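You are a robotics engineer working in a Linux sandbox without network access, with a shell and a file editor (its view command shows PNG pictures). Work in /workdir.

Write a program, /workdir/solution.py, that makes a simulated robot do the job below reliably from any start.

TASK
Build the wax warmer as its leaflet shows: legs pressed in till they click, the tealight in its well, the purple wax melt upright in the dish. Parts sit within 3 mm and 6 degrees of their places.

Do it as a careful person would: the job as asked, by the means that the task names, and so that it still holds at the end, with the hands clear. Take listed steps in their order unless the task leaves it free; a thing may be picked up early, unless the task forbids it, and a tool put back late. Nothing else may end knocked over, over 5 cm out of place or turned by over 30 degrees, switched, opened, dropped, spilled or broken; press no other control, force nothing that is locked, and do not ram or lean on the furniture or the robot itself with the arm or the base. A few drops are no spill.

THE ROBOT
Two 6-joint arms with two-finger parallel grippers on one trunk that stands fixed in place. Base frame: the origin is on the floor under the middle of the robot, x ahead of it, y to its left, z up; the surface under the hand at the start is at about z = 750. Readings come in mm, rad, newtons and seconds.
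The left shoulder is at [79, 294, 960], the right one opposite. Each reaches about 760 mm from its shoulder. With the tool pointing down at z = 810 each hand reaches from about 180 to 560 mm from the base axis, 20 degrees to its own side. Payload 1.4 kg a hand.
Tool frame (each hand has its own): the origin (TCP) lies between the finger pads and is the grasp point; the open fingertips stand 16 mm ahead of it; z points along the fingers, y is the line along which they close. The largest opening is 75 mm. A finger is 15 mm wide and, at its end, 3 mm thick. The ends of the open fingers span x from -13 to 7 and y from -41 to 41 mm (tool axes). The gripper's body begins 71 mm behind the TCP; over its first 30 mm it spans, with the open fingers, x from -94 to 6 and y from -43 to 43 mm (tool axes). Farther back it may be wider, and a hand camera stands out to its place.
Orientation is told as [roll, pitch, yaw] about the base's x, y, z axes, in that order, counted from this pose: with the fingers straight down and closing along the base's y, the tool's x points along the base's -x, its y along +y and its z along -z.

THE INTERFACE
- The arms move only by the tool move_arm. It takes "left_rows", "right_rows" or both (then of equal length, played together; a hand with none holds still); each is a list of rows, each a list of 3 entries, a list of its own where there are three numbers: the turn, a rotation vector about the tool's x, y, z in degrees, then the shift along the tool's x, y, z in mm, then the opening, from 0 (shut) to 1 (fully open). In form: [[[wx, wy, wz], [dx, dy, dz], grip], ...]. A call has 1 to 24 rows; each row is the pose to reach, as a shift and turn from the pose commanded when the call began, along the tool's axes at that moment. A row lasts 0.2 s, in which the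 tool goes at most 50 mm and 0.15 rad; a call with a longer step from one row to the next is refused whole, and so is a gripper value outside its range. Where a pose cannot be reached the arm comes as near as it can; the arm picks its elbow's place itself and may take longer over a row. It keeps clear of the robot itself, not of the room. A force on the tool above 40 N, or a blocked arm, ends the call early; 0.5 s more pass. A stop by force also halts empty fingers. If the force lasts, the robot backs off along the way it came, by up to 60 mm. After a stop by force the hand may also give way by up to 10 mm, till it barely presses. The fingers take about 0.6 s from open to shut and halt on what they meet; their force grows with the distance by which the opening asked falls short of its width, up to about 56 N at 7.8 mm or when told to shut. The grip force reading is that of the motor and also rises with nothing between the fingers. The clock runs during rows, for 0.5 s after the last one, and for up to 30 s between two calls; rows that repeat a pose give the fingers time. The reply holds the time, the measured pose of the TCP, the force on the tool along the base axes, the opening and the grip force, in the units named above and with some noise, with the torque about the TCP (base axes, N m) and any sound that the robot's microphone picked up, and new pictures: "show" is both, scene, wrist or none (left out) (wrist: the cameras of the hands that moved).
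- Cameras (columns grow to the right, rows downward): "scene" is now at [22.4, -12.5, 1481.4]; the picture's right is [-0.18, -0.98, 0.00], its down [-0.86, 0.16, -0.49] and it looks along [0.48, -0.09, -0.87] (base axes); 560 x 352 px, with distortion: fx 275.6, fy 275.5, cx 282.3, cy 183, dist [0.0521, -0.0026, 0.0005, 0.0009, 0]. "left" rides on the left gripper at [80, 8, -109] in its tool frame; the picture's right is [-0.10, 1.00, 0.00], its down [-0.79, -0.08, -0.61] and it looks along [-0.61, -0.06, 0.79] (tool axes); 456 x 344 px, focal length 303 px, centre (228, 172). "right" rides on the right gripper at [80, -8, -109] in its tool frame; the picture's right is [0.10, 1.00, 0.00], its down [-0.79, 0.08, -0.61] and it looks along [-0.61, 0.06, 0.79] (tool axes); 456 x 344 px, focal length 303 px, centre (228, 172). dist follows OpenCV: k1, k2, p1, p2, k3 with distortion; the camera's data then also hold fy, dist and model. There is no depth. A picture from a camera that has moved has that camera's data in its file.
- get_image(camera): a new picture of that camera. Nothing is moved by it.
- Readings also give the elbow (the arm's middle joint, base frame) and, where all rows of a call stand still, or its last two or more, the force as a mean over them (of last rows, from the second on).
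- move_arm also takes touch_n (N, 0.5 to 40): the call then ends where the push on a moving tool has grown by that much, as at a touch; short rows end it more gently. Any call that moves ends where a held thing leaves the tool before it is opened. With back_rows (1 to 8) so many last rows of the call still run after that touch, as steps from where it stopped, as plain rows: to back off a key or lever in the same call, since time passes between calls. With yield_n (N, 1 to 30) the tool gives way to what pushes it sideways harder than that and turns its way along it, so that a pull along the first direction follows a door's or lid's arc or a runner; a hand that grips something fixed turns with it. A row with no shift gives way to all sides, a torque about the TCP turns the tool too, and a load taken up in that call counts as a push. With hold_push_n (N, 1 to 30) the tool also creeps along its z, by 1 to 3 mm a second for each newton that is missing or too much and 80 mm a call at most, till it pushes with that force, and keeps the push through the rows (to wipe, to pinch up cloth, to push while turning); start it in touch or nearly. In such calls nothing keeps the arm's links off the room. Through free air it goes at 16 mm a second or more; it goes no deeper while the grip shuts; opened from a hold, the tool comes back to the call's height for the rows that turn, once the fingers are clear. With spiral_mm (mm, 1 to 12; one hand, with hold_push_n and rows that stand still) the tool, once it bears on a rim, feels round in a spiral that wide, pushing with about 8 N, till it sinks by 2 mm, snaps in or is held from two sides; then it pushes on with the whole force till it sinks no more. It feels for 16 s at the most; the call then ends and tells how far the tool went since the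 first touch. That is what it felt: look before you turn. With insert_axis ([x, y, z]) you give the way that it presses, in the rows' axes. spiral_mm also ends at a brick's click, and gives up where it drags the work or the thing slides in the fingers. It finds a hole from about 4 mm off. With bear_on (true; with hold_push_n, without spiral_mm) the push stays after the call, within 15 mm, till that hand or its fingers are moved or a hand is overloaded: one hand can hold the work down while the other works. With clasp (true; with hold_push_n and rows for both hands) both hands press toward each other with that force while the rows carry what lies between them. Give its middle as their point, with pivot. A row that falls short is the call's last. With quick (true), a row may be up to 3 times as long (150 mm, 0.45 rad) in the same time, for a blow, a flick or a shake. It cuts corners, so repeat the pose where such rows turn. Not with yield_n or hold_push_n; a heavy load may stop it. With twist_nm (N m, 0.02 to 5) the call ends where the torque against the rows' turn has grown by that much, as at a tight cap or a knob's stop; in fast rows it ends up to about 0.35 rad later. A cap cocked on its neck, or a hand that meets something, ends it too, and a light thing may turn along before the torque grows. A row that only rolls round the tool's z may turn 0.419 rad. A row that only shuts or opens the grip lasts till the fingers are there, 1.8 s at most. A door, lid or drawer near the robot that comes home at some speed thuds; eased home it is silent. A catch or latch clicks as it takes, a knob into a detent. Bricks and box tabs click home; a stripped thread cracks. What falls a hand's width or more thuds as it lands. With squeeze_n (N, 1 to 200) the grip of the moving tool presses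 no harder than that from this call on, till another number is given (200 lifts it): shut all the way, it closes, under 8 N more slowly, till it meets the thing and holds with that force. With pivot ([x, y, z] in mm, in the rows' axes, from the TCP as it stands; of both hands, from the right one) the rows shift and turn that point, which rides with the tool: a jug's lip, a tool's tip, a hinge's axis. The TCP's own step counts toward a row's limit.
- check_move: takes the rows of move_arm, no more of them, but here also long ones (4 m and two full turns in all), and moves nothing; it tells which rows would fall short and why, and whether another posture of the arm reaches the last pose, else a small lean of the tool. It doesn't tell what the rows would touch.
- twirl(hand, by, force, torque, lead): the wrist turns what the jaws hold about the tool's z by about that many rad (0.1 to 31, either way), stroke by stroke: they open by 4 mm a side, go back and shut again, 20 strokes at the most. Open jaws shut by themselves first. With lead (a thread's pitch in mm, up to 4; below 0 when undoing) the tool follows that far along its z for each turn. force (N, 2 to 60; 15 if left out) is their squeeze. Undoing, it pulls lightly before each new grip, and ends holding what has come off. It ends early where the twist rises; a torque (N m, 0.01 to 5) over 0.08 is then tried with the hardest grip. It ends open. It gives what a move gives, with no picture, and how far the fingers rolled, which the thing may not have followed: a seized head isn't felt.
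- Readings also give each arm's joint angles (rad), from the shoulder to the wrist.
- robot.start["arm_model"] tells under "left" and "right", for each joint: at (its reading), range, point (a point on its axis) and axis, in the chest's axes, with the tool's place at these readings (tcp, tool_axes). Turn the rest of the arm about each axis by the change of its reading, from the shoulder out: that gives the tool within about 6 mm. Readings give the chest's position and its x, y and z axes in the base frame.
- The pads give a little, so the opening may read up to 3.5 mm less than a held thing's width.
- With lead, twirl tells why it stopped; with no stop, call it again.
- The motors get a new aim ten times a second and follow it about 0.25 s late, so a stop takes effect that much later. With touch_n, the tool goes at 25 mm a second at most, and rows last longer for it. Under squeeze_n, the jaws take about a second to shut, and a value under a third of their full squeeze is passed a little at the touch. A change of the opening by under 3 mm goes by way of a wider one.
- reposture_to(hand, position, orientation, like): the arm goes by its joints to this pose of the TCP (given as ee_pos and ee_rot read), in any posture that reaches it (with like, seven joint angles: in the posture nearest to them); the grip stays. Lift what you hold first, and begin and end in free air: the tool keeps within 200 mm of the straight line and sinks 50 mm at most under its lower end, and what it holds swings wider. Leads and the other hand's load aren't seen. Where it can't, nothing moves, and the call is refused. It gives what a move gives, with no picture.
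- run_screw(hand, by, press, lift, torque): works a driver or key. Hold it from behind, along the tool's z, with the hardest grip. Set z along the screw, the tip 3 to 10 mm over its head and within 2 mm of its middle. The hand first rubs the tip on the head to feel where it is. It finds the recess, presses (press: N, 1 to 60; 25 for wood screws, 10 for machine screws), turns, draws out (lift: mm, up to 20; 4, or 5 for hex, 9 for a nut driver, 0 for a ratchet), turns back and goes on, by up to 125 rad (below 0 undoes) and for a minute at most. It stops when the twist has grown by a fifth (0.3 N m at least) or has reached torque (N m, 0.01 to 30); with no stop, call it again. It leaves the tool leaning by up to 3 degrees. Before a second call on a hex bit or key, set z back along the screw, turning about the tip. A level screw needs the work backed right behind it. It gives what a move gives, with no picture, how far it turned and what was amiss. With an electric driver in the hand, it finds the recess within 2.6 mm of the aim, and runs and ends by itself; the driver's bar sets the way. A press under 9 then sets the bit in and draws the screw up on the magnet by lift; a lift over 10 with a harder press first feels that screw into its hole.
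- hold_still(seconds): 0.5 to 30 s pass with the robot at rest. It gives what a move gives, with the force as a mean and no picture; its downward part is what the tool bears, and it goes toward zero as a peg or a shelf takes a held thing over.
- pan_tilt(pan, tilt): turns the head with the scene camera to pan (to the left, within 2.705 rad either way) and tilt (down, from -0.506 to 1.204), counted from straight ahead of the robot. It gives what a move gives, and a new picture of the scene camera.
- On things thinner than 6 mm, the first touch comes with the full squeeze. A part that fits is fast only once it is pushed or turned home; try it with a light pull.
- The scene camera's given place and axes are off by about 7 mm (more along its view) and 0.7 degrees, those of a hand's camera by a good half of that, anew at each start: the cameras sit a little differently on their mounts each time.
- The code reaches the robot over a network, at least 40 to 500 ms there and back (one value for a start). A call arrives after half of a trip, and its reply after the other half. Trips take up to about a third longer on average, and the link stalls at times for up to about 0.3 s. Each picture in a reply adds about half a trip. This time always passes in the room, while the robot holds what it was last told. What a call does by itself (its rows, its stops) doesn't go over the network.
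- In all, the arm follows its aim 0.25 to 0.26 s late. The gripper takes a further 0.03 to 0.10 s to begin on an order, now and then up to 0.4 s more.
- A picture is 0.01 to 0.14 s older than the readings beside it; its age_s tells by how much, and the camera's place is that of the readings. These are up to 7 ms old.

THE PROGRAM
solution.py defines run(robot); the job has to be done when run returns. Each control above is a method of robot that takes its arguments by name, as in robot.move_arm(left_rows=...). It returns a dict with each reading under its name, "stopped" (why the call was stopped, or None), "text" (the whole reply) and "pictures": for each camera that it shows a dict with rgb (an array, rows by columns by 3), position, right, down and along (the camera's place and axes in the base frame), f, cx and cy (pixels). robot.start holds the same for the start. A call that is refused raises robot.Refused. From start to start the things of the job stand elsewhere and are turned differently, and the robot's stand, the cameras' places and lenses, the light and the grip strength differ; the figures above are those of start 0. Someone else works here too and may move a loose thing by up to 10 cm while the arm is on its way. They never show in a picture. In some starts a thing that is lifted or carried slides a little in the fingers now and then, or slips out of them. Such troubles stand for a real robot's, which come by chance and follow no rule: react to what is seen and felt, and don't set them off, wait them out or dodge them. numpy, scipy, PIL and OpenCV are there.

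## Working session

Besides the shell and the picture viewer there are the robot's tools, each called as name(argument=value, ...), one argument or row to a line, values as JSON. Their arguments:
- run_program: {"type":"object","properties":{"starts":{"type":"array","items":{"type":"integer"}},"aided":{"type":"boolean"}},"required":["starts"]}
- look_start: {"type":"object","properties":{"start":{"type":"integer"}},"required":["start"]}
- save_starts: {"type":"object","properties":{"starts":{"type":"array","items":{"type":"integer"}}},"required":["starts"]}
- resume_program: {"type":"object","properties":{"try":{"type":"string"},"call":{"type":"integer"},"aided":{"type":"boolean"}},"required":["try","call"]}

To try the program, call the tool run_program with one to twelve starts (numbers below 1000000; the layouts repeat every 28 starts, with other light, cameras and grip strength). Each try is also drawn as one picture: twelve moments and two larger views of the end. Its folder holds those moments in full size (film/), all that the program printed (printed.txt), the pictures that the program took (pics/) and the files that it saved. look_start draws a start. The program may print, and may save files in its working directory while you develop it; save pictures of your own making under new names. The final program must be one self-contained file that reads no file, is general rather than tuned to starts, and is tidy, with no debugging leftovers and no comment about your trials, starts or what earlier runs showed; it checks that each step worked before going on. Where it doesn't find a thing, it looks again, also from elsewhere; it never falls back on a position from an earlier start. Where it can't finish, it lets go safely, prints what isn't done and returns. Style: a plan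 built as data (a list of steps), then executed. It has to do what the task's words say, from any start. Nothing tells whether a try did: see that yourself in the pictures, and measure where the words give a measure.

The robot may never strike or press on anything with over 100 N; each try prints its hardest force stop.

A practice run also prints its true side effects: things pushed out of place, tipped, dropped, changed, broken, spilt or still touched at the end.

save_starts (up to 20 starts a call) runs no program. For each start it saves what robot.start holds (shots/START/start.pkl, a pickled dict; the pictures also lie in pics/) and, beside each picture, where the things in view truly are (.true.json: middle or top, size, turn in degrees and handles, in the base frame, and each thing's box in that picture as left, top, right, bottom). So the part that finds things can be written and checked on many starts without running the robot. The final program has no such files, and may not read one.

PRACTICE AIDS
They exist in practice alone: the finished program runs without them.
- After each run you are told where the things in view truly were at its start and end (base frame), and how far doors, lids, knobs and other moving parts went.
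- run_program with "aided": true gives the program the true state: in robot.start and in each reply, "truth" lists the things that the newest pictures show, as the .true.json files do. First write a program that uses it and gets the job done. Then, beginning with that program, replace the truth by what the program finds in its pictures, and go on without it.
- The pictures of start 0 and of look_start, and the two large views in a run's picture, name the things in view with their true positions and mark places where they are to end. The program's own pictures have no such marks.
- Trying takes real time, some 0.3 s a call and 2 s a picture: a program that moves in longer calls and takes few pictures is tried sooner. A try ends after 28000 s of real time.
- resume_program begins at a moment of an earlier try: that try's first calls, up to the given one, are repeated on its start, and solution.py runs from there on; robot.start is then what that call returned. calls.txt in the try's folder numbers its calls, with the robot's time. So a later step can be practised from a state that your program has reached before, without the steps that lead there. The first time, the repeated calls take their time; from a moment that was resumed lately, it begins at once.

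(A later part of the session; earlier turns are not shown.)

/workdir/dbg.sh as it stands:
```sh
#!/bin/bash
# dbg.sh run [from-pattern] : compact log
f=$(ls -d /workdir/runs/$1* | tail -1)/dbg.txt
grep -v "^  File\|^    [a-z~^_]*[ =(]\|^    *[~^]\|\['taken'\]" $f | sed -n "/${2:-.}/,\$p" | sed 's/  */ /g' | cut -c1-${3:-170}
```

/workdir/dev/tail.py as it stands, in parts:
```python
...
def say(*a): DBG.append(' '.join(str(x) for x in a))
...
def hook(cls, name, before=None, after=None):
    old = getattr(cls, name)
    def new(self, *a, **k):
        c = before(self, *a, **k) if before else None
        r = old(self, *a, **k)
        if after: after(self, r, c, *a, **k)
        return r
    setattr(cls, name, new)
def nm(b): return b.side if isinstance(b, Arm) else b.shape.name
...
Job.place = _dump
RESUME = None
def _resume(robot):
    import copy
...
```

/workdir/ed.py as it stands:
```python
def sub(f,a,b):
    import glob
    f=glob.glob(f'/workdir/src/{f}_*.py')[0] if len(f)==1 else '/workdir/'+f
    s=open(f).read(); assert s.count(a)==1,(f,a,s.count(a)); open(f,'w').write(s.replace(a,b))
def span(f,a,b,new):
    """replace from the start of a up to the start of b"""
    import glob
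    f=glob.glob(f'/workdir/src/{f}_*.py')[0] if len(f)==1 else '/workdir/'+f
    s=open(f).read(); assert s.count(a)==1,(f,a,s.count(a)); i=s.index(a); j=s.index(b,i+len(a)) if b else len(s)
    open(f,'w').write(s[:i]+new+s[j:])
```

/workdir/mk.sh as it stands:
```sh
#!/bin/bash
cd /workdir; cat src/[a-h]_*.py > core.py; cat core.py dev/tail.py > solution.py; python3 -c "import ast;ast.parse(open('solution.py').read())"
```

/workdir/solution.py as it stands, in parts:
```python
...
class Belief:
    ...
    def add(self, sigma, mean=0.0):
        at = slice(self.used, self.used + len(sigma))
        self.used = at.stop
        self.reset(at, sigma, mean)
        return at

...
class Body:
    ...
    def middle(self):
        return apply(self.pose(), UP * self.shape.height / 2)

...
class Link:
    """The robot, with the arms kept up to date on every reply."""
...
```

run_program(
  starts=[231,225,230,234,236,238],
  aided=true,
)

```text
start 231: the program ran to its end; ended at 1231 s after 651 calls; force stops 0; side effects: none; picture: runs/045_start231/film.png
truly, at the start (base frame, mm): warmer base middle [526.0, -19.0, 761.0], turned -93.0 degrees; beeswax tealight middle [312.0, -48.0, 758.0], turned 132.0 degrees; dish ring middle [353.0, 177.0, 768.0], turned -47.0 degrees; warmer dish middle [297.0, -334.0, 763.0], turned 100.0 degrees; wax melt middle [406.0, -74.0, 762.0], turned 52.0 degrees; warmer leg middle [510.0, 201.0, 810.0], turned 107.0 degrees; warmer leg middle [525.0, 153.0, 810.0], turned 107.0 degrees; warmer leg middle [539.0, 105.0, 810.0], turned 107.0 degrees; ring rest middle [353.0, 177.0, 757.0], turned -67.0 degrees; leg block middle [525.0, 153.0, 761.0], turned -73.0 degrees; wax warmer leaflet middle [539.0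, -331.0, 883.0], turned -87.0 degrees; pin block middle [230.0, 520.0, 767.0], turned -90.0 degrees
truly, at the end (base frame, mm): warmer base middle [526.0, -19.0, 761.0], turned -93.0 degrees; beeswax tealight middle [526.0, -19.0, 775.0], turned 122.0 degrees; dish ring middle [526.0, -20.0, 851.0], turned -93.0 degrees; warmer dish middle [526.0, -19.0, 854.0], turned -172.0 degrees; wax melt middle [525.0, -18.0, 858.0], turned 67.0 degrees; warmer leg middle [504.0, -53.0, 810.0], turned 78.0 degrees; warmer leg middle [508.0, 18.0, 810.0], turned 96.0 degrees; wick pin middle [229.0, 521.0, 807.0], turned 90.0 degrees; pin block middle [230.0, 520.0, 767.0], turned -90.0 degrees; ball mould leaflet middle [439.0, 660.0, 883.0], turned -90.0 degrees; mould tube middle [262.0, -827.0, 809.0], turned 90.0 degrees; mould tube middle [318.0, -827.0, 809.0], turned 90.0 degrees; wax warmer leaflet middle [539.0, -331.0, 883.0], turned -87.0 degrees; mould tube middle [262.0, -883.0, 809.0], turned 90.0 degrees; mould tube middle [318.0, -883.0, 809.0], turned 90.0 degrees
the left arm was stopped in row 5 (left hand): the held thing left the tool; the commanded pose is now the measured one; trying again
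the tealight is not where it was; trying again
the leg lies the other way round; trying again
the right arm was stopped in row 4 (right hand): the held thing left the tool; the commanded pose is now the measured one; trying again

start 225: the program ran to its end; ended at 1122 s after 536 calls; force stops 0; side effects: none; picture: runs/045_start225/film.png
truly, at the start (base frame, mm): warmer base middle [519.0, -101.0, 761.0], turned 72.0 degrees; beeswax tealight middle [343.0, -426.0, 758.0], turned -101.0 degrees; dish ring middle [365.0, 86.0, 768.0], turned -39.0 degrees; warmer dish middle [325.0, -329.0, 763.0], turned -123.0 degrees; wax melt middle [343.0, -211.0, 762.0], turned 40.0 degrees; warmer leg middle [487.0, 112.0, 810.0], turned 115.0 degrees; warmer leg middle [508.0, 66.0, 810.0], turned 115.0 degrees; warmer leg middle [530.0, 21.0, 810.0], turned 115.0 degrees; ring rest middle [365.0, 86.0, 757.0], turned -59.0 degrees; leg block middle [508.0, 66.0, 761.0], turned -65.0 degrees; wax warmer leaflet middle [535.0, -400.0, 883.0], turned -90.0 degrees
truly, at the end (base frame, mm): warmer base middle [519.0, -100.0, 761.0], turned 73.0 degrees; beeswax tealight middle [518.0, -101.0, 775.0], turned -49.0 degrees; dish ring middle [519.0, -100.0, 851.0], turned -48.0 degrees; warmer dish middle [519.0, -101.0, 854.0], turned -84.0 degrees; wax melt middle [519.0, -101.0, 858.0], turned 38.0 degrees; warmer leg middle [549.0, -72.0, 810.0], turned 106.0 degrees; warmer leg middle [528.0, -140.0, 810.0], turned 92.0 degrees; warmer leg middle [480.0, -88.0, 810.0], turned 112.0 degrees; wick pin middle [229.0, 471.0, 807.0], turned 90.0 degrees; pin block middle [230.0, 470.0, 767.0], turned -90.0 degrees; ball mould leaflet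 middle [439.0, 610.0, 883.0], turned -90.0 degrees; wax warmer leaflet middle [535.0, -400.0, 883.0], turned -90.0 degrees; mould tube middle [262.0, -877.0, 809.0], turned 90.0 degrees; mould tube middle [318.0, -877.0, 809.0], turned 90.0 degrees
the leg lies the other way round; trying again

start 230: the program ran to its end; ended at 776 s after 460 calls; force stops 0; side effects: none; picture: runs/045_start230/film.png
truly, at the start (base frame, mm): warmer base middle [432.0, -12.0, 761.0], turned 175.0 degrees; beeswax tealight middle [220.0, -301.0, 758.0], turned 103.0 degrees; dish ring middle [228.0, 161.0, 768.0], turned -59.0 degrees; warmer dish middle [224.0, -166.0, 763.0], turned -11.0 degrees; wax melt middle [365.0, 88.0, 762.0], turned 103.0 degrees; warmer leg middle [391.0, 255.0, 810.0], turned 88.0 degrees; warmer leg middle [390.0, 205.0, 810.0], turned 88.0 degrees; warmer leg middle [388.0, 155.0, 810.0], turned 88.0 degrees; leg block middle [390.0, 205.0, 761.0], turned -92.0 degrees; ring rest middle [228.0, 161.0, 757.0], turned -79.0 degrees; wax warmer leaflet middle [441.0, -307.0, 883.0], turned -88.0 degrees; wick pin middle [129.0, 571.0, 807.0], turned 90.0 degrees; pin block middle [130.0, 570.0, 767.0], turned -90.0 degrees
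truly, at the end (base frame, mm): warmer base middle [432.0, -13.0, 761.0], turned 176.0 degrees; beeswax tealight middle [432.0, -13.0, 775.0], turned -61.0 degrees; dish ring middle [432.0, -13.0, 851.0], turned 56.0 degrees; warmer dish middle [433.0, -13.0, 854.0], turned 103.0 degrees; wax melt middle [432.0, -13.0, 858.0], turned 105.0 degrees; warmer leg middle [398.0, 11.0, 810.0], turned 54.0 degrees; warmer leg middle [429.0, -53.0, 810.0], turned -4.0 degrees; warmer leg middle [469.0, 5.0, 810.0], turned 17.0 degrees; pin block middle [130.0, 570.0, 767.0], turned -90.0 degrees; ball mould leaflet middle [339.0, 710.0, 883.0], turned -90.0 degrees; clamp ring middle [0.0, 585.0, 767.0], turned 90.0 degrees; mould tube middle [218.0, -777.0, 809.0], turned 90.0 degrees; mould tube middle [162.0, -777.0, 809.0], turned 90.0 degrees; wax warmer leaflet middle [441.0, -307.0, 883.0], turned -88.0 degrees; mould tube middle [218.0, -833.0, 809.0], turned 90.0 degrees; mould tube middle [162.0, -833.0, 809.0], turned 90.0 degrees
cannot bring the leg to its place as it is held; trying again

start 234: the program ran to its end; ended at 842 s after 473 calls; force stops 0; side effects: none; picture: runs/045_start234/film.png
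truly, at the start (base frame, mm): warmer base middle [449.0, -93.0, 761.0], turned -67.0 degrees; beeswax tealight middle [329.0, -162.0, 758.0], turned -167.0 degrees; dish ring middle [331.0, 67.0, 768.0], turned -98.0 degrees; warmer dish middle [303.0, -416.0, 763.0], turned 125.0 degrees; wax melt middle [336.0, -296.0, 762.0], turned -115.0 degrees; warmer leg middle [581.0, 65.0, 810.0], turned 92.0 degrees; warmer leg middle [583.0, 15.0, 810.0], turned 92.0 degrees; warmer leg middle [585.0, -35.0, 810.0], turned 92.0 degrees; ring rest middle [331.0, 67.0, 757.0], turned -118.0 degrees; wax warmer leaflet middle [473.0, -400.0, 883.0], turned -90.0 degrees; leg block middle [583.0, 15.0, 761.0], turned -88.0 degrees; pin block middle [230.0, 470.0, 767.0], turned -90.0 degrees
truly, at the end (base frame, mm): warmer base middle [450.0, -92.0, 761.0], turned -67.0 degrees; beeswax tealight middle [450.0, -93.0, 775.0], turned -151.0 degrees; dish ring middle [450.0, -93.0, 851.0], turned -66.0 degrees; warmer dish middle [449.0, -93.0, 854.0], turned -162.0 degrees; wax melt middle [449.0, -93.0, 858.0], turned -92.0 degrees; warmer leg middle [445.0, -133.0, 810.0], turned 42.0 degrees; warmer leg middle [488.0, -76.0, 810.0], turned 87.0 degrees; warmer leg middle [417.0, -68.0, 810.0], turned 123.0 degrees; wick pin middle [229.0, 471.0, 807.0], turned 90.0 degrees; pin block middle [230.0, 470.0, 767.0], turned -90.0 degrees; ball mould leaflet middle [439.0, 610.0, 883.0], turned -90.0 degrees; wax warmer leaflet middle [473.0, -400.0, 883.0], turned -90.0 degrees; mould tube middle [262.0, -877.0, 809.0], turned 90.0 degrees; mould tube middle [318.0, -877.0, 809.0], turned 90.0 degrees
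the leg lies the other way round; trying again

start 236: the program ran to its end; ended at 1003 s after 544 calls; force stops 0; side effects: none; picture: runs/045_start236/film.png
truly, at the start (base frame, mm): warmer base middle [528.0, -138.0, 761.0], turned 2.0 degrees; beeswax tealight middle [471.0, -378.0, 758.0], turned 144.0 degrees; dish ring middle [511.0, 92.0, 768.0], turned -97.0 degrees; warmer dish middle [464.0, -286.0, 763.0], turned 39.0 degrees; wax melt middle [393.0, -409.0, 762.0], turned -122.0 degrees; warmer leg middle [689.0, 28.0, 810.0], turned 71.0 degrees; warmer leg middle [673.0, -19.0, 810.0], turned 71.0 degrees; warmer leg middle [656.0, -66.0, 810.0], turned 71.0 degrees; ring rest middle [511.0, 92.0, 757.0], turned -117.0 degrees; wick pin middle [329.0, 421.0, 807.0], turned 90.0 degrees; wax warmer leaflet middle [637.0, -431.0, 883.0], turned -89.0 degrees; pin block middle [330.0, 420.0, 767.0], turned -90.0 degrees
truly, at the end (base frame, mm): warmer base middle [529.0, -139.0, 761.0], turned 2.0 degrees; beeswax tealight middle [528.0, -139.0, 775.0], turned 178.0 degrees; dish ring middle [528.0, -138.0, 851.0], turned -118.0 degrees; warmer dish middle [529.0, -138.0, 854.0], turned 64.0 degrees; wax melt middle [528.0, -138.0, 858.0], turned -53.0 degrees; warmer leg middle [494.0, -160.0, 810.0], turned 42.0 degrees; warmer leg middle [527.0, -97.0, 810.0], turned 73.0 degrees; warmer leg middle [565.0, -158.0, 810.0], turned 35.0 degrees; wick pin middle [329.0, 421.0, 807.0], turned 90.0 degrees; pin block middle [330.0, 420.0, 767.0], turned -90.0 degrees; ball mould leaflet middle [539.0, 560.0, 883.0], turned -90.0 degrees
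the leg lies the other way round; trying again
the melt is not where it was; trying again

start 238: the program ran to its end; ended at 917 s after 520 calls; force stops 0; side effects: none; picture: runs/045_start238/film.png
truly, at the start (base frame, mm): warmer base middle [437.0, 69.0, 761.0], turned 176.0 degrees; beeswax tealight middle [447.0, -63.0, 758.0], turned -88.0 degrees; dish ring middle [404.0, 251.0, 768.0], turned -40.0 degrees; warmer dish middle [389.0, -144.0, 763.0], turned -166.0 degrees; wax melt middle [396.0, -264.0, 762.0], turned -27.0 degrees; warmer leg middle [602.0, 182.0, 810.0], turned 104.0 degrees; warmer leg middle [615.0, 134.0, 810.0], turned 104.0 degrees; warmer leg middle [627.0, 85.0, 810.0], turned 104.0 degrees; ring rest middle [404.0, 251.0, 757.0], turned -60.0 degrees; leg block middle [615.0, 134.0, 761.0], turned -76.0 degrees; wax warmer leaflet middle [596.0, -255.0, 883.0], turned -91.0 degrees
truly, at the end (base frame, mm): warmer base middle [438.0, 69.0, 761.0], turned 176.0 degrees; beeswax tealight middle [437.0, 69.0, 775.0], turned -72.0 degrees; dish ring middle [439.0, 69.0, 851.0], turned -64.0 degrees; warmer dish middle [439.0, 69.0, 854.0], turned -148.0 degrees; wax melt middle [438.0, 70.0, 858.0], turned 10.0 degrees; warmer leg middle [475.0, 87.0, 810.0], turned 93.0 degrees; warmer leg middle [435.0, 28.0, 810.0], turned 115.0 degrees; warmer leg middle [404.0, 92.0, 810.0], turned 96.0 degrees; wick pin middle [279.0, 621.0, 807.0], turned 90.0 degrees; clamp ring middle [150.0, 635.0, 767.0], turned 90.0 degrees; pin block middle [280.0, 620.0, 767.0], turned -90.0 degrees; mould tube middle [312.0, -727.0, 809.0], turned 90.0 degrees; mould tube middle [368.0, -727.0, 809.0], turned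 90.0 degrees; mould tube middle [312.0, -783.0, 809.0], turned 90.0 degrees; thumb nut middle [220.0, -780.0, 758.0], turned 90.0 degrees; mould tube middle [368.0, -783.0, 809.0], turned 90.0 degrees
the leg lies the other way round; trying again
```

```bash
cd /workdir; for s in 231 225 230 234 236 238; do echo "== $s"; ./dbg.sh 045_start$s "." 150 | grep "GRASP\|MISHAP\|WEIGH\|INJECT [df]\|identify"; done
```

```text
== 231
GRASP tealight in its well left pitch 25 h 26 head -60 q [ 1. 0.6 1.9 0.2 1.5 -0.1] to [510.3 -27.3 767. ] cpu 38
MISHAP the left arm was stopped in row 5 (left hand): the held thing left the tool; the commanded pose is now the measured one
identify at [298. -50. 766.] 0
 WEIGH tealight merit 7.8 middle [291.5 -47.9 758.9] tilt 3 dir 33 on None cpu 47
GRASP tealight in its well right pitch 25 h 26 head 51 q [ 0.8 0.4 2.3 0.1 1.5 -0.1] to [508.8 -29.6 766.9] cpu 51
MISHAP the tealight is not where it was
identify at [ 298. -110. 766.] 0
 WEIGH tealight merit 8.0 middle [ 295.5 -109.6 758.5] tilt 3 dir 14 on None cpu 59
GRASP tealight in its well right pitch 15 h 26 head 35 q [0.7 0.4 2.2 0.3 1.6 0.1] to [506.3 -32.5 766.9] cpu 63
GRASP first leg pressed in left pitch 35 h 77 head -75 q [ 0.2 0.7 1.5 0.7 1. -1. ] to [546.7 -36.3 760.8] cpu 74
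INJECT dump [388.1 66.3 755.7] tilt 72
identify at [361. 31. 756.] 54
 WEIGH leg merit 11.6 middle [360.3 27.4 756.6] tilt 90 dir -121 on None cpu 88
INJECT flip
GRASP first leg pressed in left pitch 65 h 72 head 59 q [0.4 0.8 1.7 0.6 1.1 1.4] to [545.3 -38. 760.6] cpu 91
MISHAP the leg lies the other way round
GRASP first leg pressed in left pitch 60 h 57 head -121 q [ 1. 1.1 1.3 1. 2. -1. ] to [545.2 -38. 760.6] cpu 95
GRASP second leg pressed in left pitch 25 h 61 head -25 q [ 0.4 0.8 1.4 0.5 1.6 -0. ] to [487.1 2.6 760.7] cpu 107
GRASP third leg pressed in left pitch 30 h 61 head -15 q [ 0.3 0.5 1.8 0.2 1.6 -0. ] to [480.3 -68.4 760.8] cpu 121
GRASP ring on the legs right pitch 25 h 18 head 71 q [ 1.1 1. 1.2 0.5 1.5 -0.1] to [504.1 -35.4 846.7] cpu 135
GRASP dish in the ring right pitch 25 h 34 head -50 q [-0.1 -0.1 2.8 0.1 1.9 0.7] to [504.3 -35.5 840.7] cpu 148
MISHAP the right arm was stopped in row 4 (right hand): the held thing left the tool; the commanded pose is now the measured one
identify at [583. -44. 768.] 0
 WEIGH dish merit 1.2 middle [604. -48. 777.] tilt 80 dir -104 on None cpu 166
 WEIGH dish merit 0.6 middle [578.9 -75.5 777. ] tilt 80 dir -155 on None cpu 169
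identify at [503.7 -36.5 840.9] -95
 WEIGH dish merit 7.4 middle [499.1 -38.9 861.3] tilt 23 dir 39 on None cpu 178
GRASP dish in the ring right pitch 45 h 33 head 33 q [ 0.6 0.8 1.1 0.9 1.6 -0. ] to [503.4 -36. 840.9] cpu 179
GRASP melt in the dish left pitch 30 h 32 head -50 q [0.9 0.8 1.6 0.2 1.6 0. ] to [503.1 -36.2 846. ] cpu 199
== 225
GRASP tealight in its well right pitch 25 h 26 head -30 q [-0.4 0.3 2.4 -0. 1.6 0.1] to [ 520.2 -111.1 766.9] cpu 14
GRASP first leg pressed in left pitch 40 h 60 head -26 q [ 0.4 0.5 2. -0. 1.6 -0. ] to [550.9 -85.6 760.8] cpu 26
INJECT dump [263.9 211.7 755.7] tilt 72
identify at [316. 211. 756.] 0
 WEIGH leg merit 12.7 middle [316.5 211. 756.1] tilt 90 dir -0 on None cpu 39
INJECT flip
GRASP leg put down left pitch -80 h 54 head 0 q [0.3 0.4 2.4 0.3 1.6 0.3] to [335.3 254.4 755.7] cpu 57
MISHAP the leg lies the other way round
GRASP first leg pressed in left pitch 60 h 57 head 0 q [0.2 1. 1.5 1.2 1.5 0.2] to [550.5 -85.1 760.7] cpu 59
GRASP second leg pressed in left pitch 50 h 59 head -26 q [ 0.5 0.6 2. -0.3 1.6 0. ] to [ 527.4 -152.2 760.8] cpu 77
GRASP third leg pressed in right pitch 30 h 61 head 34 q [ 0.6 0.9 1.1 0.6 1.6 -0. ] to [481.4 -98.7 760.7] cpu 91
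GRASP ring on the legs right pitch 25 h 18 head 41 q [1. 0.8 1.5 0.4 1.7 0.2] to [ 520.2 -112.4 846.8] cpu 105
GRASP dish in the ring right pitch 20 h 34 head -20 q [-0.1 0.2 2.5 0.1 1.6 0.2] to [ 520. -112.8 840.8] cpu 116
GRASP melt in the dish right pitch 25 h 32 head 20 q [ 0.3 0.2 2.5 -0. 1.5 -0.1] to [ 519.9 -113.1 846. ] cpu 129
== 230
GRASP tealight in its well right pitch -10 h 26 head -40 q [-0.2 0.3 2.5 0.5 1.5 0.5] to [434.1 -16.3 767. ] cpu 15
GRASP first leg pressed in right pitch 30 h 61 head 68 q [ 0.9 0.9 1.2 0.5 1.4 -0.2] to [467.2 -5. 760.7] cpu 38
INJECT dump [ 183.8 -272.6 755.7] tilt 72
MISHAP cannot bring the leg to its place as it is held
GRASP held first leg pressed in [467.2 -5. 760.7]
GRASP second leg pressed in left pitch 40 h 76 head 8 q [ 0.4 0.1 2.4 -0. 1.9 0.4] to [425.8 -62.9 760.8] cpu 53
GRASP third leg pressed in left pitch 25 h 61 head -13 q [ 0.2 0.2 2.3 0.2 1.5 -0.1] to [397.2 1.9 760.7] cpu 67
GRASP ring on the legs left pitch 25 h 18 head -139 q [ 0.6 0.3 2.3 0.6 1.2 -1.9] to [430.8 -21.6 846.7] cpu 80
GRASP dish in the ring right pitch 0 h 33 head 20 q [0.6 0.2 2.4 0.5 1.6 0.3] to [430.7 -21.3 840.7] cpu 91
GRASP melt in the dish left pitch 30 h 32 head -40 q [ 0.6 0.4 2.3 -0. 1.5 -0.1] to [430.4 -22.9 846.1] cpu 111
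== 234
GRASP tealight in its well left pitch 25 h 26 head -60 q [ 1. 1. 1.3 0.5 1.6 -0. ] to [451.3 -86.3 766.8] cpu 17
GRASP first leg pressed in left pitch 35 h 77 head -7 q [0.5 1. 1. 0.6 1.8 0.3] to [488.1 -68.7 760.6] cpu 28
INJECT dump [473. 13.5 755.7] tilt 72
identify at [478. 61. 756.] 84
 WEIGH leg merit 12.7 middle [478.6 60.6 756.1] tilt 89 dir 91 on None cpu 42
INJECT flip
GRASP leg put down left pitch 95 h 51 head -89 q [ 0.6 1.1 1.1 0.9 1.5 -1. ] to [312.9 -29.9 755.7] cpu 72
MISHAP the leg lies the other way round
GRASP first leg pressed in left pitch 65 h 72 head 91 q [0.3 0.9 1.6 0.5 1.2 1.9] to [487.7 -68.3 760.6] cpu 79
GRASP second leg pressed in left pitch 35 h 61 head -17 q [0.4 0.9 1.3 0.4 1.6 0.1] to [ 445.9 -124.8 760.7] cpu 89
GRASP third leg pressed in right pitch 35 h 61 head 3 q [0.5 1. 1. 0.6 1.8 0.4] to [417.1 -59.8 760.7] cpu 102
GRASP ring on the legs left pitch 25 h 18 head -68 q [ 0.6 0.5 2.1 0.2 1.3 -0.6] to [449.4 -84.3 846.6] cpu 117
GRASP dish in the ring right pitch 20 h 34 head -40 q [-0.4 0.2 2.5 0.1 1.7 0.3] to [450. -83.8 840.5] cpu 131
GRASP melt in the dish right pitch 25 h 32 head 10 q [ 0. 0.2 2.6 -0. 1.5 -0.1] to [450.1 -83.5 846. ] cpu 143
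== 236
GRASP tealight in its well right pitch 25 h 26 head -10 q [-0.2 0.6 2. 0.2 1.6 -0. ] to [ 525.5 -131.3 766.8] cpu 15
GRASP first leg pressed in right pitch 45 h 60 head 31 q [ 0.4 1.1 1. 0.3 1.4 -0.1] to [ 562.4 -145.1 760.9] cpu 24
INJECT dump [ 410.7 -240.6 755.7] tilt 72
identify at [ 406. -197. 756.] -90
 WEIGH leg merit 11.4 middle [ 410.4 -194.2 756. ] tilt 90 dir 90 on None cpu 37
INJECT flip
GRASP leg put down right pitch -90 h 52 head 90 q [ 0.4 0.7 1.8 0.6 1.6 -1.2] to [ 410.8 -243.4 755.7] cpu 66
MISHAP the leg lies the other way round
GRASP first leg pressed in right pitch 65 h 72 head 90 q [ 0.6 1. 1.5 1. 1.9 -0.9] to [ 563.8 -144.5 760.9] cpu 69
GRASP second leg pressed in right pitch 55 h 74 head 21 q [0.5 1.1 1. 0.1 1.7 0.1] to [524.4 -86.2 760.8] cpu 80
GRASP third leg pressed in left pitch 55 h 74 head -19 q [0.4 1.1 1. 0.1 1.6 0. ] to [ 493.3 -150.3 760.9] cpu 91
GRASP ring on the legs right pitch 35 h 18 head 45 q [0.8 1.1 1. 0.4 1.6 0. ] to [ 527.6 -125.8 846.9] cpu 106
GRASP dish in the ring right pitch 25 h 34 head 0 q [0.1 0.5 2. 0.2 1.6 0.1] to [ 527.7 -126.1 840.8] cpu 116
GRASP melt in the dish right pitch 25 h 32 head -20 q [-0.3 0.4 2.3 0.1 1.6 0.1] to [ 528.4 -125.6 846.6] cpu 130
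MISHAP the melt is not where it was
identify at [ 418. -467. 765.] 0
 WEIGH melt merit 3.5 middle [ 415.1 -465.5 762. ] tilt 0 dir 63 on None cpu 134
GRASP melt in the dish right pitch 25 h 32 head -40 q [-0.4 0.5 2.1 0.2 1.7 0.3] to [ 528.4 -125.6 846.6] cpu 137
== 238
GRASP tealight in its well right pitch 25 h 26 head 30 q [0.5 0.7 1.7 0.3 1.6 0. ] to [444.7 72.7 767. ] cpu 17
GRASP first leg pressed in left pitch 30 h 77 head -14 q [ 0.2 0.9 1.1 0.6 1.5 -0.1] to [482.9 95.7 760.7] cpu 29
INJECT dump [418.7 -18.1 755.7] tilt 72
identify at [376. -41. 756.] 30
 WEIGH leg merit 8.6 middle [372.4 -43. 755.9] tilt 90 dir -150 on None cpu 42
INJECT flip
GRASP leg put back left pitch -65 h 74 head -150 q [ 0.7 1.1 1.1 1.2 1.2 -1.9] to [607.7 195.9 761.1] cpu 47
MISHAP the leg lies the other way round
GRASP first leg pressed in left pitch 65 h 72 head -150 q [ 1.1 1. 1.4 0.8 2. -1.5] to [481.5 97.9 760.6] cpu 52
MISHAP the left arm has no free way
GRASP second leg pressed in left pitch 35 h 61 head -44 q [ 0.2 1. 1. 0.6 1.3 -0.5] to [442.8 38.4 760.7] cpu 64
GRASP third leg pressed in left pitch 40 h 60 head -24 q [ 0.3 1. 1.1 0.3 1.5 -0.1] to [411.4 102.9 760.7] cpu 75
GRASP ring on the legs left pitch 25 h 18 head 2 q [0. 0.4 2.3 0. 1.6 0. ] to [446.2 81.3 846.6] cpu 91
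GRASP dish in the ring left pitch 25 h 34 head -50 q [0.9 1. 1.1 0.6 1.6 0. ] to [446.8 81.6 840.6] cpu 105
GRASP melt in the dish right pitch 25 h 32 head 10 q [ 0.1 0.4 2.2 0.1 1.6 -0. ] to [446.8 81.3 846.1] cpu 119
```

```bash
cd /workdir && cp -r src src_v9 && python3 - <<'EOF'
from ed import *
sub('dev/tail.py', "RESUME = None\n", '''DROP = {}
_rng = np.random.default_rng(); _due = {}; _seen = set()
def _plan_drop(self, r, c, arm, part):
    _due.clear()
    if id(part) not in _seen and _rng.random() < DROP.get(part.shape.name, 0): _due[arm.side] = int(_rng.integers(4, 30))
    _seen.add(id(part))
hook(Job, 'take_hold', after=_plan_drop)
hook(Job, 'watch', lambda self, *a: _due.clear())
_call = Link.call
def _dropping(self, control, **kw):
    for arm in getattr(self, 'arms', []):
        rows = kw.get(f'{arm.side}_rows')
        if rows and arm.held and arm.side in _due:
            k = _due[arm.side]; _due[arm.side] -= len(rows)
            if k < len(rows):
                del _due[arm.side]; rows = [list(r) for r in rows[:k + 1]]
                rows += [[*rows[-1][:2], min((arm.width + 7) / 75, 1)]] * 3 * (len(rows) < 21); rows[k] = [*rows[k][:2], min((arm.width + 7) / 75, 1)]
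                reply = _call(self, control, **{f'{arm.side}_rows': rows[:24]})
                reply = dict(_call(self, control, **{f'{arm.side}_rows': [[[0, 0, 0], [0, 0, 0], 0]] * 2}))
                say('INJECT drop', nm(arm.held), arm.held.middle())
                arm.held.lost = arm.width < 3; reply['stopped'] = 'stopped by an injected drop'
                return reply
    return _call(self, control, **kw)
Link.call = _dropping
RESUME = None
''')
EOF
cat > drop.sh <<'EOF'
#!/bin/bash
cd /workdir; ./mk.sh; sed -i "s/^DROP = {}/DROP = {'tealight': ${1:-0.5}, 'leg': ${2:-0.3}, 'ring': ${3:-0.5}, 'dish': ${4:-0.5}, 'melt': ${5:-0.5}}/" solution.py; grep -n "^DROP" solution.py
EOF
chmod +x drop.sh; ./drop.sh; for f in runs/04[0-5]*/dbg.txt; do grep -m3 -B3 "held thing left\|slipped out" $f | grep " #" | tail -1 | cut -c1-70 | sed 's/  */ /g'; done
```

```text
2102:DROP = {'tealight': 0.5, 'leg': 0.3, 'ring': 0.5, 'dish': 0.5, 'melt': 0.5}
 #266 l n24 p [680.5 30.4 973.4] F [ 1 -1 1] w 0.0 stopped in row 8
 #481 r n23 p [ 333.6 -194.7 828.1] F [0 0 0] w 9.4 stopped in row 2
 #46 r n5 p [ 225.5 -306.7 805. ] F [0 1 0] w 16.8 stopped in row 5 
 #49 r n7 p [491.3 -88.8 825.9] F [ 2 0 -1] w 18.0 stopped in row 7 
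 #466 r n8 p [ 523.4 -147.5 918.6] F [-1 -2 0] w 0.0 stopped in row
 #408 r n24 p [ 465.1 -341. 881.3] F [0 0 1] w 7.2 stopped in row 7
 #359 r n16 p [ 441.2 -105.1 919.7] F [-2 0 0] w 11.2 stopped in r
 #373 r n24 p [ 370.9 -108.6 898. ] F [0 1 0] w 43.9 stopped in row 
 #388 r n24 p [ 332. -196.1 828.9] F [0 0 0] w 11.0 stopped in row 
 #370 r n8 p [ 474.5 -254.9 828.3] F [-1 0 1] w 37.4 stopped in ro
 #221 l n4 p [505.3 202.5 888.5] F [-1 0 0] w 0.3 
 #258 l n5 p [427.8 237.9 815.5] F [ 0 -1 -1] w 0.1 stopped in row 5 
 #501 r n4 p [526. 7.6 922. ] F [3 1 1] w 40.8 stopped in row 4 (r
```

run_program(
  starts=[252,253,255,257,259,261,263,265,267,269],
  aided=true,
)

```text
start 252: the program ran to its end; ended at 1135 s after 580 calls; force stops 0; side effects: none; picture: runs/046_start252/film.png
truly, at the start (base frame, mm): warmer base middle [543.0, 8.0, 761.0], turned -145.0 degrees; beeswax tealight middle [374.0, -13.0, 758.0], turned 112.0 degrees; dish ring middle [370.0, 161.0, 768.0], turned -54.0 degrees; warmer dish middle [356.0, -364.0, 763.0], turned -20.0 degrees; wax melt middle [328.0, -123.0, 762.0], turned -17.0 degrees; warmer leg middle [520.0, 250.0, 810.0], turned 82.0 degrees; warmer leg middle [514.0, 201.0, 810.0], turned 82.0 degrees; warmer leg middle [507.0, 151.0, 810.0], turned 82.0 degrees; ring rest middle [370.0, 161.0, 757.0], turned -74.0 degrees; leg block middle [514.0, 201.0, 761.0], turned -98.0 degrees; wax warmer leaflet middle [523.0, -305.0, 883.0], turned -90.0 degrees; tube block middle [290.0, -805.0, 761.0], turned -90.0 degrees
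truly, at the end (base frame, mm): warmer base middle [543.0, 8.0, 761.0], turned -145.0 degrees; beeswax tealight middle [544.0, 9.0, 775.0], turned 116.0 degrees; dish ring middle [544.0, 8.0, 851.0], turned -25.0 degrees; warmer dish middle [544.0, 8.0, 854.0], turned 17.0 degrees; wax melt middle [543.0, 8.0, 858.0], turned 99.0 degrees; warmer leg middle [503.0, 5.0, 810.0], turned 56.0 degrees; warmer leg middle [561.0, 46.0, 810.0], turned -6.0 degrees; wick pin middle [229.0, 571.0, 807.0], turned 90.0 degrees; pin block middle [230.0, 570.0, 767.0], turned -90.0 degrees; mould tube middle [262.0, -777.0, 809.0], turned 90.0 degrees; mould tube middle [318.0, -777.0, 809.0], turned 90.0 degrees; ball mould leaflet middle [439.0, 710.0, 883.0], turned -90.0 degrees; mould tube middle [262.0, -833.0, 809.0], turned 90.0 degrees; mould tube middle [318.0, -833.0, 809.0], turned 90.0 degrees; tube block middle [290.0, -805.0, 761.0], turned -90.0 degrees; thumb nut middle [170.0, -830.0, 758.0], turned 90.0 degrees
the left arm was stopped by an injected drop; trying again
the left arm was stopped by an injected drop; trying again

start 253: the program ran to its end; ended at 1006 s after 497 calls; force stops 0; side effects: none; picture: runs/046_start253/film.png
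truly, at the start (base frame, mm): warmer base middle [519.0, -101.0, 761.0], turned 72.0 degrees; beeswax tealight middle [343.0, -426.0, 758.0], turned -101.0 degrees; dish ring middle [365.0, 86.0, 768.0], turned -39.0 degrees; warmer dish middle [325.0, -329.0, 763.0], turned -123.0 degrees; wax melt middle [343.0, -211.0, 762.0], turned 40.0 degrees; warmer leg middle [487.0, 112.0, 810.0], turned 115.0 degrees; warmer leg middle [508.0, 66.0, 810.0], turned 115.0 degrees; warmer leg middle [530.0, 21.0, 810.0], turned 115.0 degrees; ring rest middle [365.0, 86.0, 757.0], turned -59.0 degrees; wax warmer leaflet middle [535.0, -400.0, 883.0], turned -90.0 degrees; leg block middle [508.0, 66.0, 761.0], turned -65.0 degrees; wick pin middle [229.0, 471.0, 807.0], turned 90.0 degrees; pin block middle [230.0, 470.0, 767.0], turned -90.0 degrees
truly, at the end (base frame, mm): warmer base middle [519.0, -101.0, 761.0], turned 72.0 degrees; beeswax tealight middle [518.0, -101.0, 775.0], turned -16.0 degrees; dish ring middle [519.0, -101.0, 851.0], turned -48.0 degrees; warmer dish middle [519.0, -101.0, 854.0], turned -73.0 degrees; wax melt middle [519.0, -101.0, 858.0], turned 40.0 degrees; warmer leg middle [549.0, -73.0, 810.0], turned 102.0 degrees; warmer leg middle [528.0, -141.0, 810.0], turned 93.0 degrees; warmer leg middle [480.0, -88.0, 810.0], turned 102.0 degrees; wick pin middle [229.0, 471.0, 807.0], turned 90.0 degrees; pin block middle [230.0, 470.0, 767.0], turned -90.0 degrees; ball mould leaflet middle [439.0, 610.0, 883.0], turned -90.0 degrees; wax warmer leaflet middle [535.0, -400.0, 883.0], turned -90.0 degrees; mould tube middle [262.0, -877.0, 809.0], turned 90.0 degrees; mould tube middle [318.0, -877.0, 809.0], turned 90.0 degrees
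the tealight is not where it was; trying again
the right arm was stopped by an injected drop; trying again

start 255: the program ran to its end; ended at 1095 s after 574 calls; force stops 0; side effects: none; picture: runs/046_start255/film.png
truly, at the start (base frame, mm): warmer base middle [489.0, -113.0, 761.0], turned 71.0 degrees; beeswax tealight middle [363.0, -160.0, 758.0], turned -133.0 degrees; dish ring middle [434.0, 39.0, 768.0], turned -91.0 degrees; warmer dish middle [456.0, -360.0, 763.0], turned -45.0 degrees; wax melt middle [392.0, -284.0, 762.0], turned -105.0 degrees; warmer leg middle [665.0, 17.0, 810.0], turned 70.0 degrees; warmer leg middle [648.0, -30.0, 810.0], turned 70.0 degrees; warmer leg middle [631.0, -77.0, 810.0], turned 70.0 degrees; ring rest middle [434.0, 39.0, 757.0], turned -111.0 degrees; wax warmer leaflet middle [644.0, -410.0, 883.0], turned -90.0 degrees; leg block middle [648.0, -30.0, 761.0], turned -110.0 degrees; pin block middle [330.0, 470.0, 767.0], turned -90.0 degrees
truly, at the end (base frame, mm): warmer base middle [489.0, -113.0, 761.0], turned 71.0 degrees; beeswax tealight middle [489.0, -113.0, 775.0], turned -141.0 degrees; dish ring middle [489.0, -113.0, 851.0], turned -169.0 degrees; warmer dish middle [489.0, -113.0, 854.0], turned -14.0 degrees; wax melt middle [489.0, -113.0, 858.0], turned -84.0 degrees; warmer leg middle [451.0, -100.0, 810.0], turned -152.0 degrees; warmer leg middle [497.0, -153.0, 810.0], turned 40.0 degrees; warmer leg middle [520.0, -86.0, 810.0], turned 61.0 degrees; wick pin middle [329.0, 471.0, 807.0], turned 90.0 degrees; clamp ring middle [200.0, 485.0, 767.0], turned 90.0 degrees; upper mould half middle [170.0, 600.0, 774.0], turned 90.0 degrees; pin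 block middle [330.0, 470.0, 767.0], turned -90.0 degrees; lower mould half middle [190.0, 720.0, 770.0], turned 90.0 degrees; seal rest middle [290.0, 760.0, 761.0], turned 90.0 degrees; ball mould leaflet middle [539.0, 610.0, 883.0], turned -90.0 degrees
the left arm was stopped by an injected drop; trying again
the right hand cannot reach that far; trying again
the right arm was stopped by an injected drop; trying again

start 257: the program ran to its end; ended at 1126 s after 510 calls; force stops 0; side effects: none; picture: runs/046_start257/film.png
truly, at the start (base frame, mm): warmer base middle [477.0, -95.0, 761.0], turned -113.0 degrees; beeswax tealight middle [361.0, -135.0, 758.0], turned 104.0 degrees; dish ring middle [368.0, 95.0, 768.0], turned -79.0 degrees; warmer dish middle [366.0, -313.0, 763.0], turned 11.0 degrees; wax melt middle [554.0, 58.0, 762.0], turned 133.0 degrees; warmer leg middle [479.0, 154.0, 810.0], turned 87.0 degrees; warmer leg middle [476.0, 104.0, 810.0], turned 87.0 degrees; warmer leg middle [474.0, 54.0, 810.0], turned 87.0 degrees; ring rest middle [368.0, 95.0, 757.0], turned -99.0 degrees; leg block middle [476.0, 104.0, 761.0], turned -93.0 degrees; wick pin middle [229.0, 471.0, 807.0], turned 90.0 degrees; wax warmer leaflet middle [525.0, -405.0, 883.0], turned -91.0 degrees; pin block middle [230.0, 470.0, 767.0], turned -90.0 degrees
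truly, at the end (base frame, mm): warmer base middle [477.0, -95.0, 761.0], turned -113.0 degrees; beeswax tealight middle [477.0, -95.0, 775.0], turned 103.0 degrees; dish ring middle [477.0, -95.0, 851.0], turned -113.0 degrees; warmer dish middle [477.0, -96.0, 854.0], turned 72.0 degrees; wax melt middle [477.0, -95.0, 858.0], turned 121.0 degrees; warmer leg middle [444.0, -120.0, 810.0], turned 67.0 degrees; warmer leg middle [472.0, -55.0, 810.0], turned 59.0 degrees; wick pin middle [229.0, 471.0, 807.0], turned 90.0 degrees; pin block middle [230.0, 470.0, 767.0], turned -90.0 degrees; ball mould leaflet middle [438.0, 610.0, 883.0], turned -90.0 degrees; wax warmer leaflet middle [525.0, -405.0, 883.0], turned -91.0 degrees; mould tube middle [262.0, -877.0, 809.0], turned 90.0 degrees; mould tube middle [318.0, -877.0, 809.0], turned 90.0 degrees
the dish is not where it was; trying again
the right arm was stopped by an injected drop; trying again

start 259: the program ran to its end; ended at 1197 s after 561 calls; force stops 0; side effects: none; picture: runs/046_start259/film.png
truly, at the start (base frame, mm): warmer base middle [526.0, -19.0, 761.0], turned -93.0 degrees; beeswax tealight middle [312.0, -48.0, 758.0], turned 132.0 degrees; dish ring middle [353.0, 177.0, 768.0], turned -47.0 degrees; warmer dish middle [297.0, -334.0, 763.0], turned 100.0 degrees; wax melt middle [406.0, -74.0, 762.0], turned 52.0 degrees; warmer leg middle [510.0, 201.0, 810.0], turned 107.0 degrees; warmer leg middle [525.0, 153.0, 810.0], turned 107.0 degrees; warmer leg middle [539.0, 105.0, 810.0], turned 107.0 degrees; ring rest middle [353.0, 177.0, 757.0], turned -67.0 degrees; leg block middle [525.0, 153.0, 761.0], turned -73.0 degrees; wax warmer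 leaflet middle [539.0, -331.0, 883.0], turned -87.0 degrees; wick pin middle [229.0, 521.0, 807.0], turned 90.0 degrees; pin block middle [230.0, 520.0, 767.0], turned -90.0 degrees
truly, at the end (base frame, mm): warmer base middle [526.0, -19.0, 761.0], turned -93.0 degrees; beeswax tealight middle [527.0, -18.0, 775.0], turned 150.0 degrees; dish ring middle [527.0, -19.0, 851.0], turned -93.0 degrees; warmer dish middle [526.0, -19.0, 854.0], turned 152.0 degrees; wax melt middle [526.0, -18.0, 858.0], turned 67.0 degrees; warmer leg middle [504.0, -53.0, 810.0], turned 78.0 degrees; warmer leg middle [508.0, 18.0, 810.0], turned 96.0 degrees; wick pin middle [229.0, 521.0, 807.0], turned 90.0 degrees; pin block middle [230.0, 520.0, 767.0], turned -90.0 degrees; ball mould leaflet middle [439.0, 660.0, 883.0], turned -90.0 degrees; mould tube middle [262.0, -827.0, 809.0], turned 90.0 degrees; mould tube middle [318.0, -827.0, 809.0], turned 90.0 degrees; wax warmer leaflet middle [539.0, -331.0, 883.0], turned -87.0 degrees; mould tube middle [262.0, -883.0, 809.0], turned 90.0 degrees; tube block middle [290.0, -855.0, 761.0], turned -90.0 degrees
the left arm was stopped by an injected drop; trying again
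the right arm was stopped by an injected drop; trying again
the right arm was stopped by an injected drop; trying again

start 261: the program ran to its end; ended at 1325 s after 378 calls; force stops 0; side effects: none; picture: runs/046_start261/film.png
truly, at the start (base frame, mm): warmer base middle [468.0, -224.0, 761.0], turned 87.0 degrees; beeswax tealight middle [329.0, -125.0, 758.0], turned -131.0 degrees; dish ring middle [478.0, -54.0, 768.0], turned -105.0 degrees; warmer dish middle [364.0, -437.0, 763.0], turned -65.0 degrees; wax melt middle [437.0, -321.0, 762.0], turned 167.0 degrees; warmer leg middle [599.0, -86.0, 810.0], turned 85.0 degrees; warmer leg middle [594.0, -136.0, 810.0], turned 85.0 degrees; warmer leg middle [590.0, -186.0, 810.0], turned 85.0 degrees; ring rest middle [478.0, -54.0, 757.0], turned -125.0 degrees; wax warmer leaflet middle [592.0, -507.0, 883.0], turned -89.0 degrees; leg block middle [594.0, -136.0, 761.0], turned -95.0 degrees; pin block middle [280.0, 370.0, 767.0], turned -90.0 degrees
truly, at the end (base frame, mm): warmer base middle [468.0, -224.0, 761.0], turned 87.0 degrees; beeswax tealight middle [468.0, -224.0, 775.0], turned -152.0 degrees; dish ring middle [478.0, -54.0, 768.0], turned -105.0 degrees; warmer dish middle [364.0, -437.0, 763.0], turned -65.0 degrees; wax melt middle [437.0, -321.0, 762.0], turned 167.0 degrees; warmer leg middle [595.0, -253.0, 756.0], turned -100.0 degrees; warmer leg middle [594.0, -137.0, 810.0], turned 85.0 degrees; warmer leg middle [590.0, -187.0, 810.0], turned 86.0 degrees; wick pin middle [279.0, 371.0, 807.0], turned 90.0 degrees; pin block middle [280.0, 370.0, 767.0], turned -90.0 degrees; ball mould leaflet middle [489.0, 510.0, 883.0], turned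 -90.0 degrees
the right arm was stopped by an injected drop; trying again
no hand can get at the leg; trying again
no hand can get at the leg; trying again
no hand can get at the leg; trying again
no hand can get at the leg; trying again
no hand can get at the leg; trying again
no hand can get at the leg; trying again
giving up: no hand can get at the leg
not done: first leg pressed in; second leg pressed in; third leg pressed in; ring on the legs; dish in the ring; melt in the dish

start 263: the program ran to its end; ended at 5383 s after 1839 calls; force stops 0; side effects: none; picture: runs/046_start263/film.png
truly, at the start (base frame, mm): warmer base middle [537.0, -201.0, 761.0], turned 104.0 degrees; beeswax tealight middle [384.0, -180.0, 758.0], turned -19.0 degrees; dish ring middle [464.0, 23.0, 768.0], turned -50.0 degrees; warmer dish middle [382.0, -494.0, 763.0], turned -63.0 degrees; wax melt middle [361.0, -55.0, 762.0], turned 87.0 degrees; warmer leg middle [645.0, 10.0, 810.0], turned 92.0 degrees; warmer leg middle [647.0, -40.0, 810.0], turned 92.0 degrees; warmer leg middle [649.0, -90.0, 810.0], turned 92.0 degrees; ring rest middle [464.0, 23.0, 757.0], turned -70.0 degrees; wick pin middle [279.0, 371.0, 807.0], turned 90.0 degrees; pin block middle [280.0, 370.0, 767.0], turned -90.0 degrees; wax warmer leaflet middle [570.0, -500.0, 883.0], turned -87.0 degrees; leg block middle [647.0, -40.0, 761.0], turned -88.0 degrees
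truly, at the end (base frame, mm): warmer base middle [537.0, -201.0, 761.0], turned 104.0 degrees; beeswax tealight middle [538.0, -202.0, 775.0], turned -23.0 degrees; dish ring middle [537.0, -201.0, 851.0], turned -136.0 degrees; warmer dish middle [537.0, -200.0, 854.0], turned -21.0 degrees; wax melt middle [538.0, -201.0, 858.0], turned 118.0 degrees; warmer leg middle [566.0, -230.0, 810.0], turned 52.0 degrees; warmer leg middle [549.0, -161.0, 810.0], turned 104.0 degrees; warmer leg middle [498.0, -211.0, 810.0], turned -19.0 degrees; wick pin middle [279.0, 371.0, 807.0], turned 90.0 degrees; pin block middle [280.0, 370.0, 767.0], turned -90.0 degrees; ball mould leaflet middle [489.0, 510.0, 883.0], turned -90.0 degrees; wax warmer leaflet middle [570.0, -500.0, 883.0], turned -87.0 degrees
the right arm was stopped by an injected drop; trying again
no hand can get at the leg; trying again
cannot find the leg; trying again
no hand can get at the leg; trying again
no hand can get at the leg; trying again
no hand can get at the leg; trying again
the leg lies the other way round; trying again
the right arm was stopped by an injected drop; trying again
the right arm was stopped by an injected drop; trying again

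start 265: the program ran to its end; ended at 901 s after 445 calls; force stops 0; side effects: none; picture: runs/046_start265/film.png
truly, at the start (base frame, mm): warmer base middle [484.0, -35.0, 761.0], turned 152.0 degrees; beeswax tealight middle [323.0, -177.0, 758.0], turned -27.0 degrees; dish ring middle [274.0, 146.0, 768.0], turned -83.0 degrees; warmer dish middle [233.0, -32.0, 763.0], turned 150.0 degrees; wax melt middle [377.0, 30.0, 762.0], turned 5.0 degrees; warmer leg middle [433.0, 198.0, 810.0], turned 92.0 degrees; warmer leg middle [435.0, 148.0, 810.0], turned 92.0 degrees; warmer leg middle [437.0, 98.0, 810.0], turned 92.0 degrees; leg block middle [435.0, 148.0, 761.0], turned -88.0 degrees; ring rest middle [274.0, 146.0, 757.0], turned -103.0 degrees; wax warmer leaflet middle [494.0, -360.0, 883.0], turned -90.0 degrees; ball mould leaflet middle [388.0, 660.0, 883.0], turned -90.0 degrees
truly, at the end (base frame, mm): warmer base middle [484.0, -35.0, 761.0], turned 152.0 degrees; beeswax tealight middle [484.0, -35.0, 775.0], turned -4.0 degrees; dish ring middle [485.0, -36.0, 851.0], turned -88.0 degrees; warmer dish middle [485.0, -36.0, 854.0], turned 34.0 degrees; wax melt middle [486.0, -36.0, 858.0], turned 7.0 degrees; warmer leg middle [463.0, -1.0, 810.0], turned 73.0 degrees; warmer leg middle [465.0, -72.0, 810.0], turned 32.0 degrees; warmer leg middle [525.0, -34.0, 810.0], turned 53.0 degrees; wick pin middle [179.0, 521.0, 807.0], turned 90.0 degrees; pin block middle [180.0, 520.0, 767.0], turned -90.0 degrees; ball mould leaflet middle [388.0, 660.0, 883.0], turned -90.0 degrees; mould tube middle [212.0, -827.0, 809.0], turned 90.0 degrees; mould tube middle [268.0, -827.0, 809.0], turned 90.0 degrees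; wax warmer leaflet middle [494.0, -360.0, 883.0], turned -90.0 degrees; mould tube middle [268.0, -883.0, 809.0], turned 90.0 degrees; tube block middle [240.0, -855.0, 761.0], turned -90.0 degrees
the right arm was out of reach; trying again
the left arm was stopped by an injected drop; trying again

start 267: the program ran to its end; ended at 1160 s after 589 calls; force stops 0; side effects: none; picture: runs/046_start267/film.png
truly, at the start (base frame, mm): warmer base middle [353.0, -87.0, 761.0], turned -58.0 degrees; beeswax tealight middle [291.0, -241.0, 758.0], turned 13.0 degrees; dish ring middle [421.0, 199.0, 768.0], turned -91.0 degrees; warmer dish middle [376.0, -218.0, 763.0], turned -87.0 degrees; wax melt middle [310.0, -342.0, 762.0], turned -56.0 degrees; warmer leg middle [583.0, 191.0, 810.0], turned 85.0 degrees; warmer leg middle [578.0, 141.0, 810.0], turned 85.0 degrees; warmer leg middle [574.0, 92.0, 810.0], turned 85.0 degrees; ring rest middle [421.0, 199.0, 757.0], turned -111.0 degrees; leg block middle [578.0, 141.0, 761.0], turned -95.0 degrees; wax warmer leaflet middle [544.0, -360.0, 883.0], turned -90.0 degrees; pin block middle [230.0, 520.0, 767.0], turned -90.0 degrees
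truly, at the end (base frame, mm): warmer base middle [353.0, -87.0, 761.0], turned -58.0 degrees; beeswax tealight middle [353.0, -87.0, 775.0], turned -4.0 degrees; dish ring middle [353.0, -87.0, 851.0], turned -178.0 degrees; warmer dish middle [352.0, -87.0, 854.0], turned -111.0 degrees; wax melt middle [352.0, -87.0, 858.0], turned -62.0 degrees; warmer leg middle [317.0, -67.0, 810.0], turned 41.0 degrees; warmer leg middle [354.0, -128.0, 810.0], turned 21.0 degrees; warmer leg middle [388.0, -65.0, 810.0], turned 21.0 degrees; wick pin middle [229.0, 521.0, 807.0], turned 90.0 degrees; pin block middle [230.0, 520.0, 767.0], turned -90.0 degrees; ball mould leaflet middle [439.0, 660.0, 883.0], turned -90.0 degrees; mould tube middle [262.0, -827.0, 809.0], turned 90.0 degrees; mould tube middle [318.0, -827.0, 809.0], turned 90.0 degrees; mould tube middle [262.0, -883.0, 809.0], turned 90.0 degrees
the left arm was stopped by an injected drop; trying again
the right arm was stopped by an injected drop; trying again
the right arm was stopped by an injected drop; trying again

start 269: the program ran to its end; ended at 909 s after 248 calls; force stops 0; side effects: none; picture: runs/046_start269/film.png
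truly, at the start (base frame, mm): warmer base middle [497.0, -85.0, 761.0], turned 170.0 degrees; beeswax tealight middle [273.0, -203.0, 758.0], turned -155.0 degrees; dish ring middle [309.0, 57.0, 768.0], turned -84.0 degrees; warmer dish middle [272.0, -129.0, 763.0], turned -100.0 degrees; wax melt middle [535.0, 31.0, 762.0], turned -158.0 degrees; warmer leg middle [434.0, 147.0, 810.0], turned 85.0 degrees; warmer leg middle [429.0, 98.0, 810.0], turned 85.0 degrees; warmer leg middle [425.0, 48.0, 810.0], turned 85.0 degrees; ring rest middle [309.0, 57.0, 757.0], turned -104.0 degrees; leg block middle [429.0, 98.0, 761.0], turned -95.0 degrees; wax warmer leaflet middle [465.0, -390.0, 883.0], turned -99.0 degrees; pin block middle [180.0, 470.0, 767.0], turned -90.0 degrees
truly, at the end (base frame, mm): warmer base middle [497.0, -85.0, 761.0], turned 170.0 degrees; beeswax tealight middle [497.0, -86.0, 775.0], turned -124.0 degrees; dish ring middle [309.0, 57.0, 768.0], turned -84.0 degrees; warmer dish middle [272.0, -129.0, 763.0], turned -100.0 degrees; wax melt middle [535.0, 31.0, 762.0], turned -158.0 degrees; warmer leg middle [434.0, 147.0, 810.0], turned 85.0 degrees; warmer leg middle [429.0, 98.0, 810.0], turned 85.0 degrees; warmer leg middle [589.0, -122.0, 756.0], turned -6.0 degrees; wick pin middle [179.0, 471.0, 807.0], turned 90.0 degrees; pin block middle [180.0, 470.0, 767.0], turned -90.0 degrees; ball mould leaflet middle [389.0, 610.0, 883.0], turned -90.0 degrees; clamp ring middle [50.0, 485.0, 767.0], turned 90.0 degrees; upper mould half middle [20.0, 600.0, 774.0], turned 90.0 degrees; wax warmer leaflet middle [465.0, -390.0, 883.0], turned -99.0 degrees; mould tube middle [268.0, -877.0, 809.0], turned 90.0 degrees
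the left arm was stopped by an injected drop; trying again
the right arm was stopped by an injected drop; trying again
no hand can get at the leg; trying again
no hand can get at the leg; trying again
no hand can get at the leg; trying again
no hand can get at the leg; trying again
no hand can get at the leg; trying again
no hand can get at the leg; trying again
giving up: no hand can get at the leg
not done: first leg pressed in; second leg pressed in; third leg pressed in; ring on the legs; dish in the ring; melt in the dish
```

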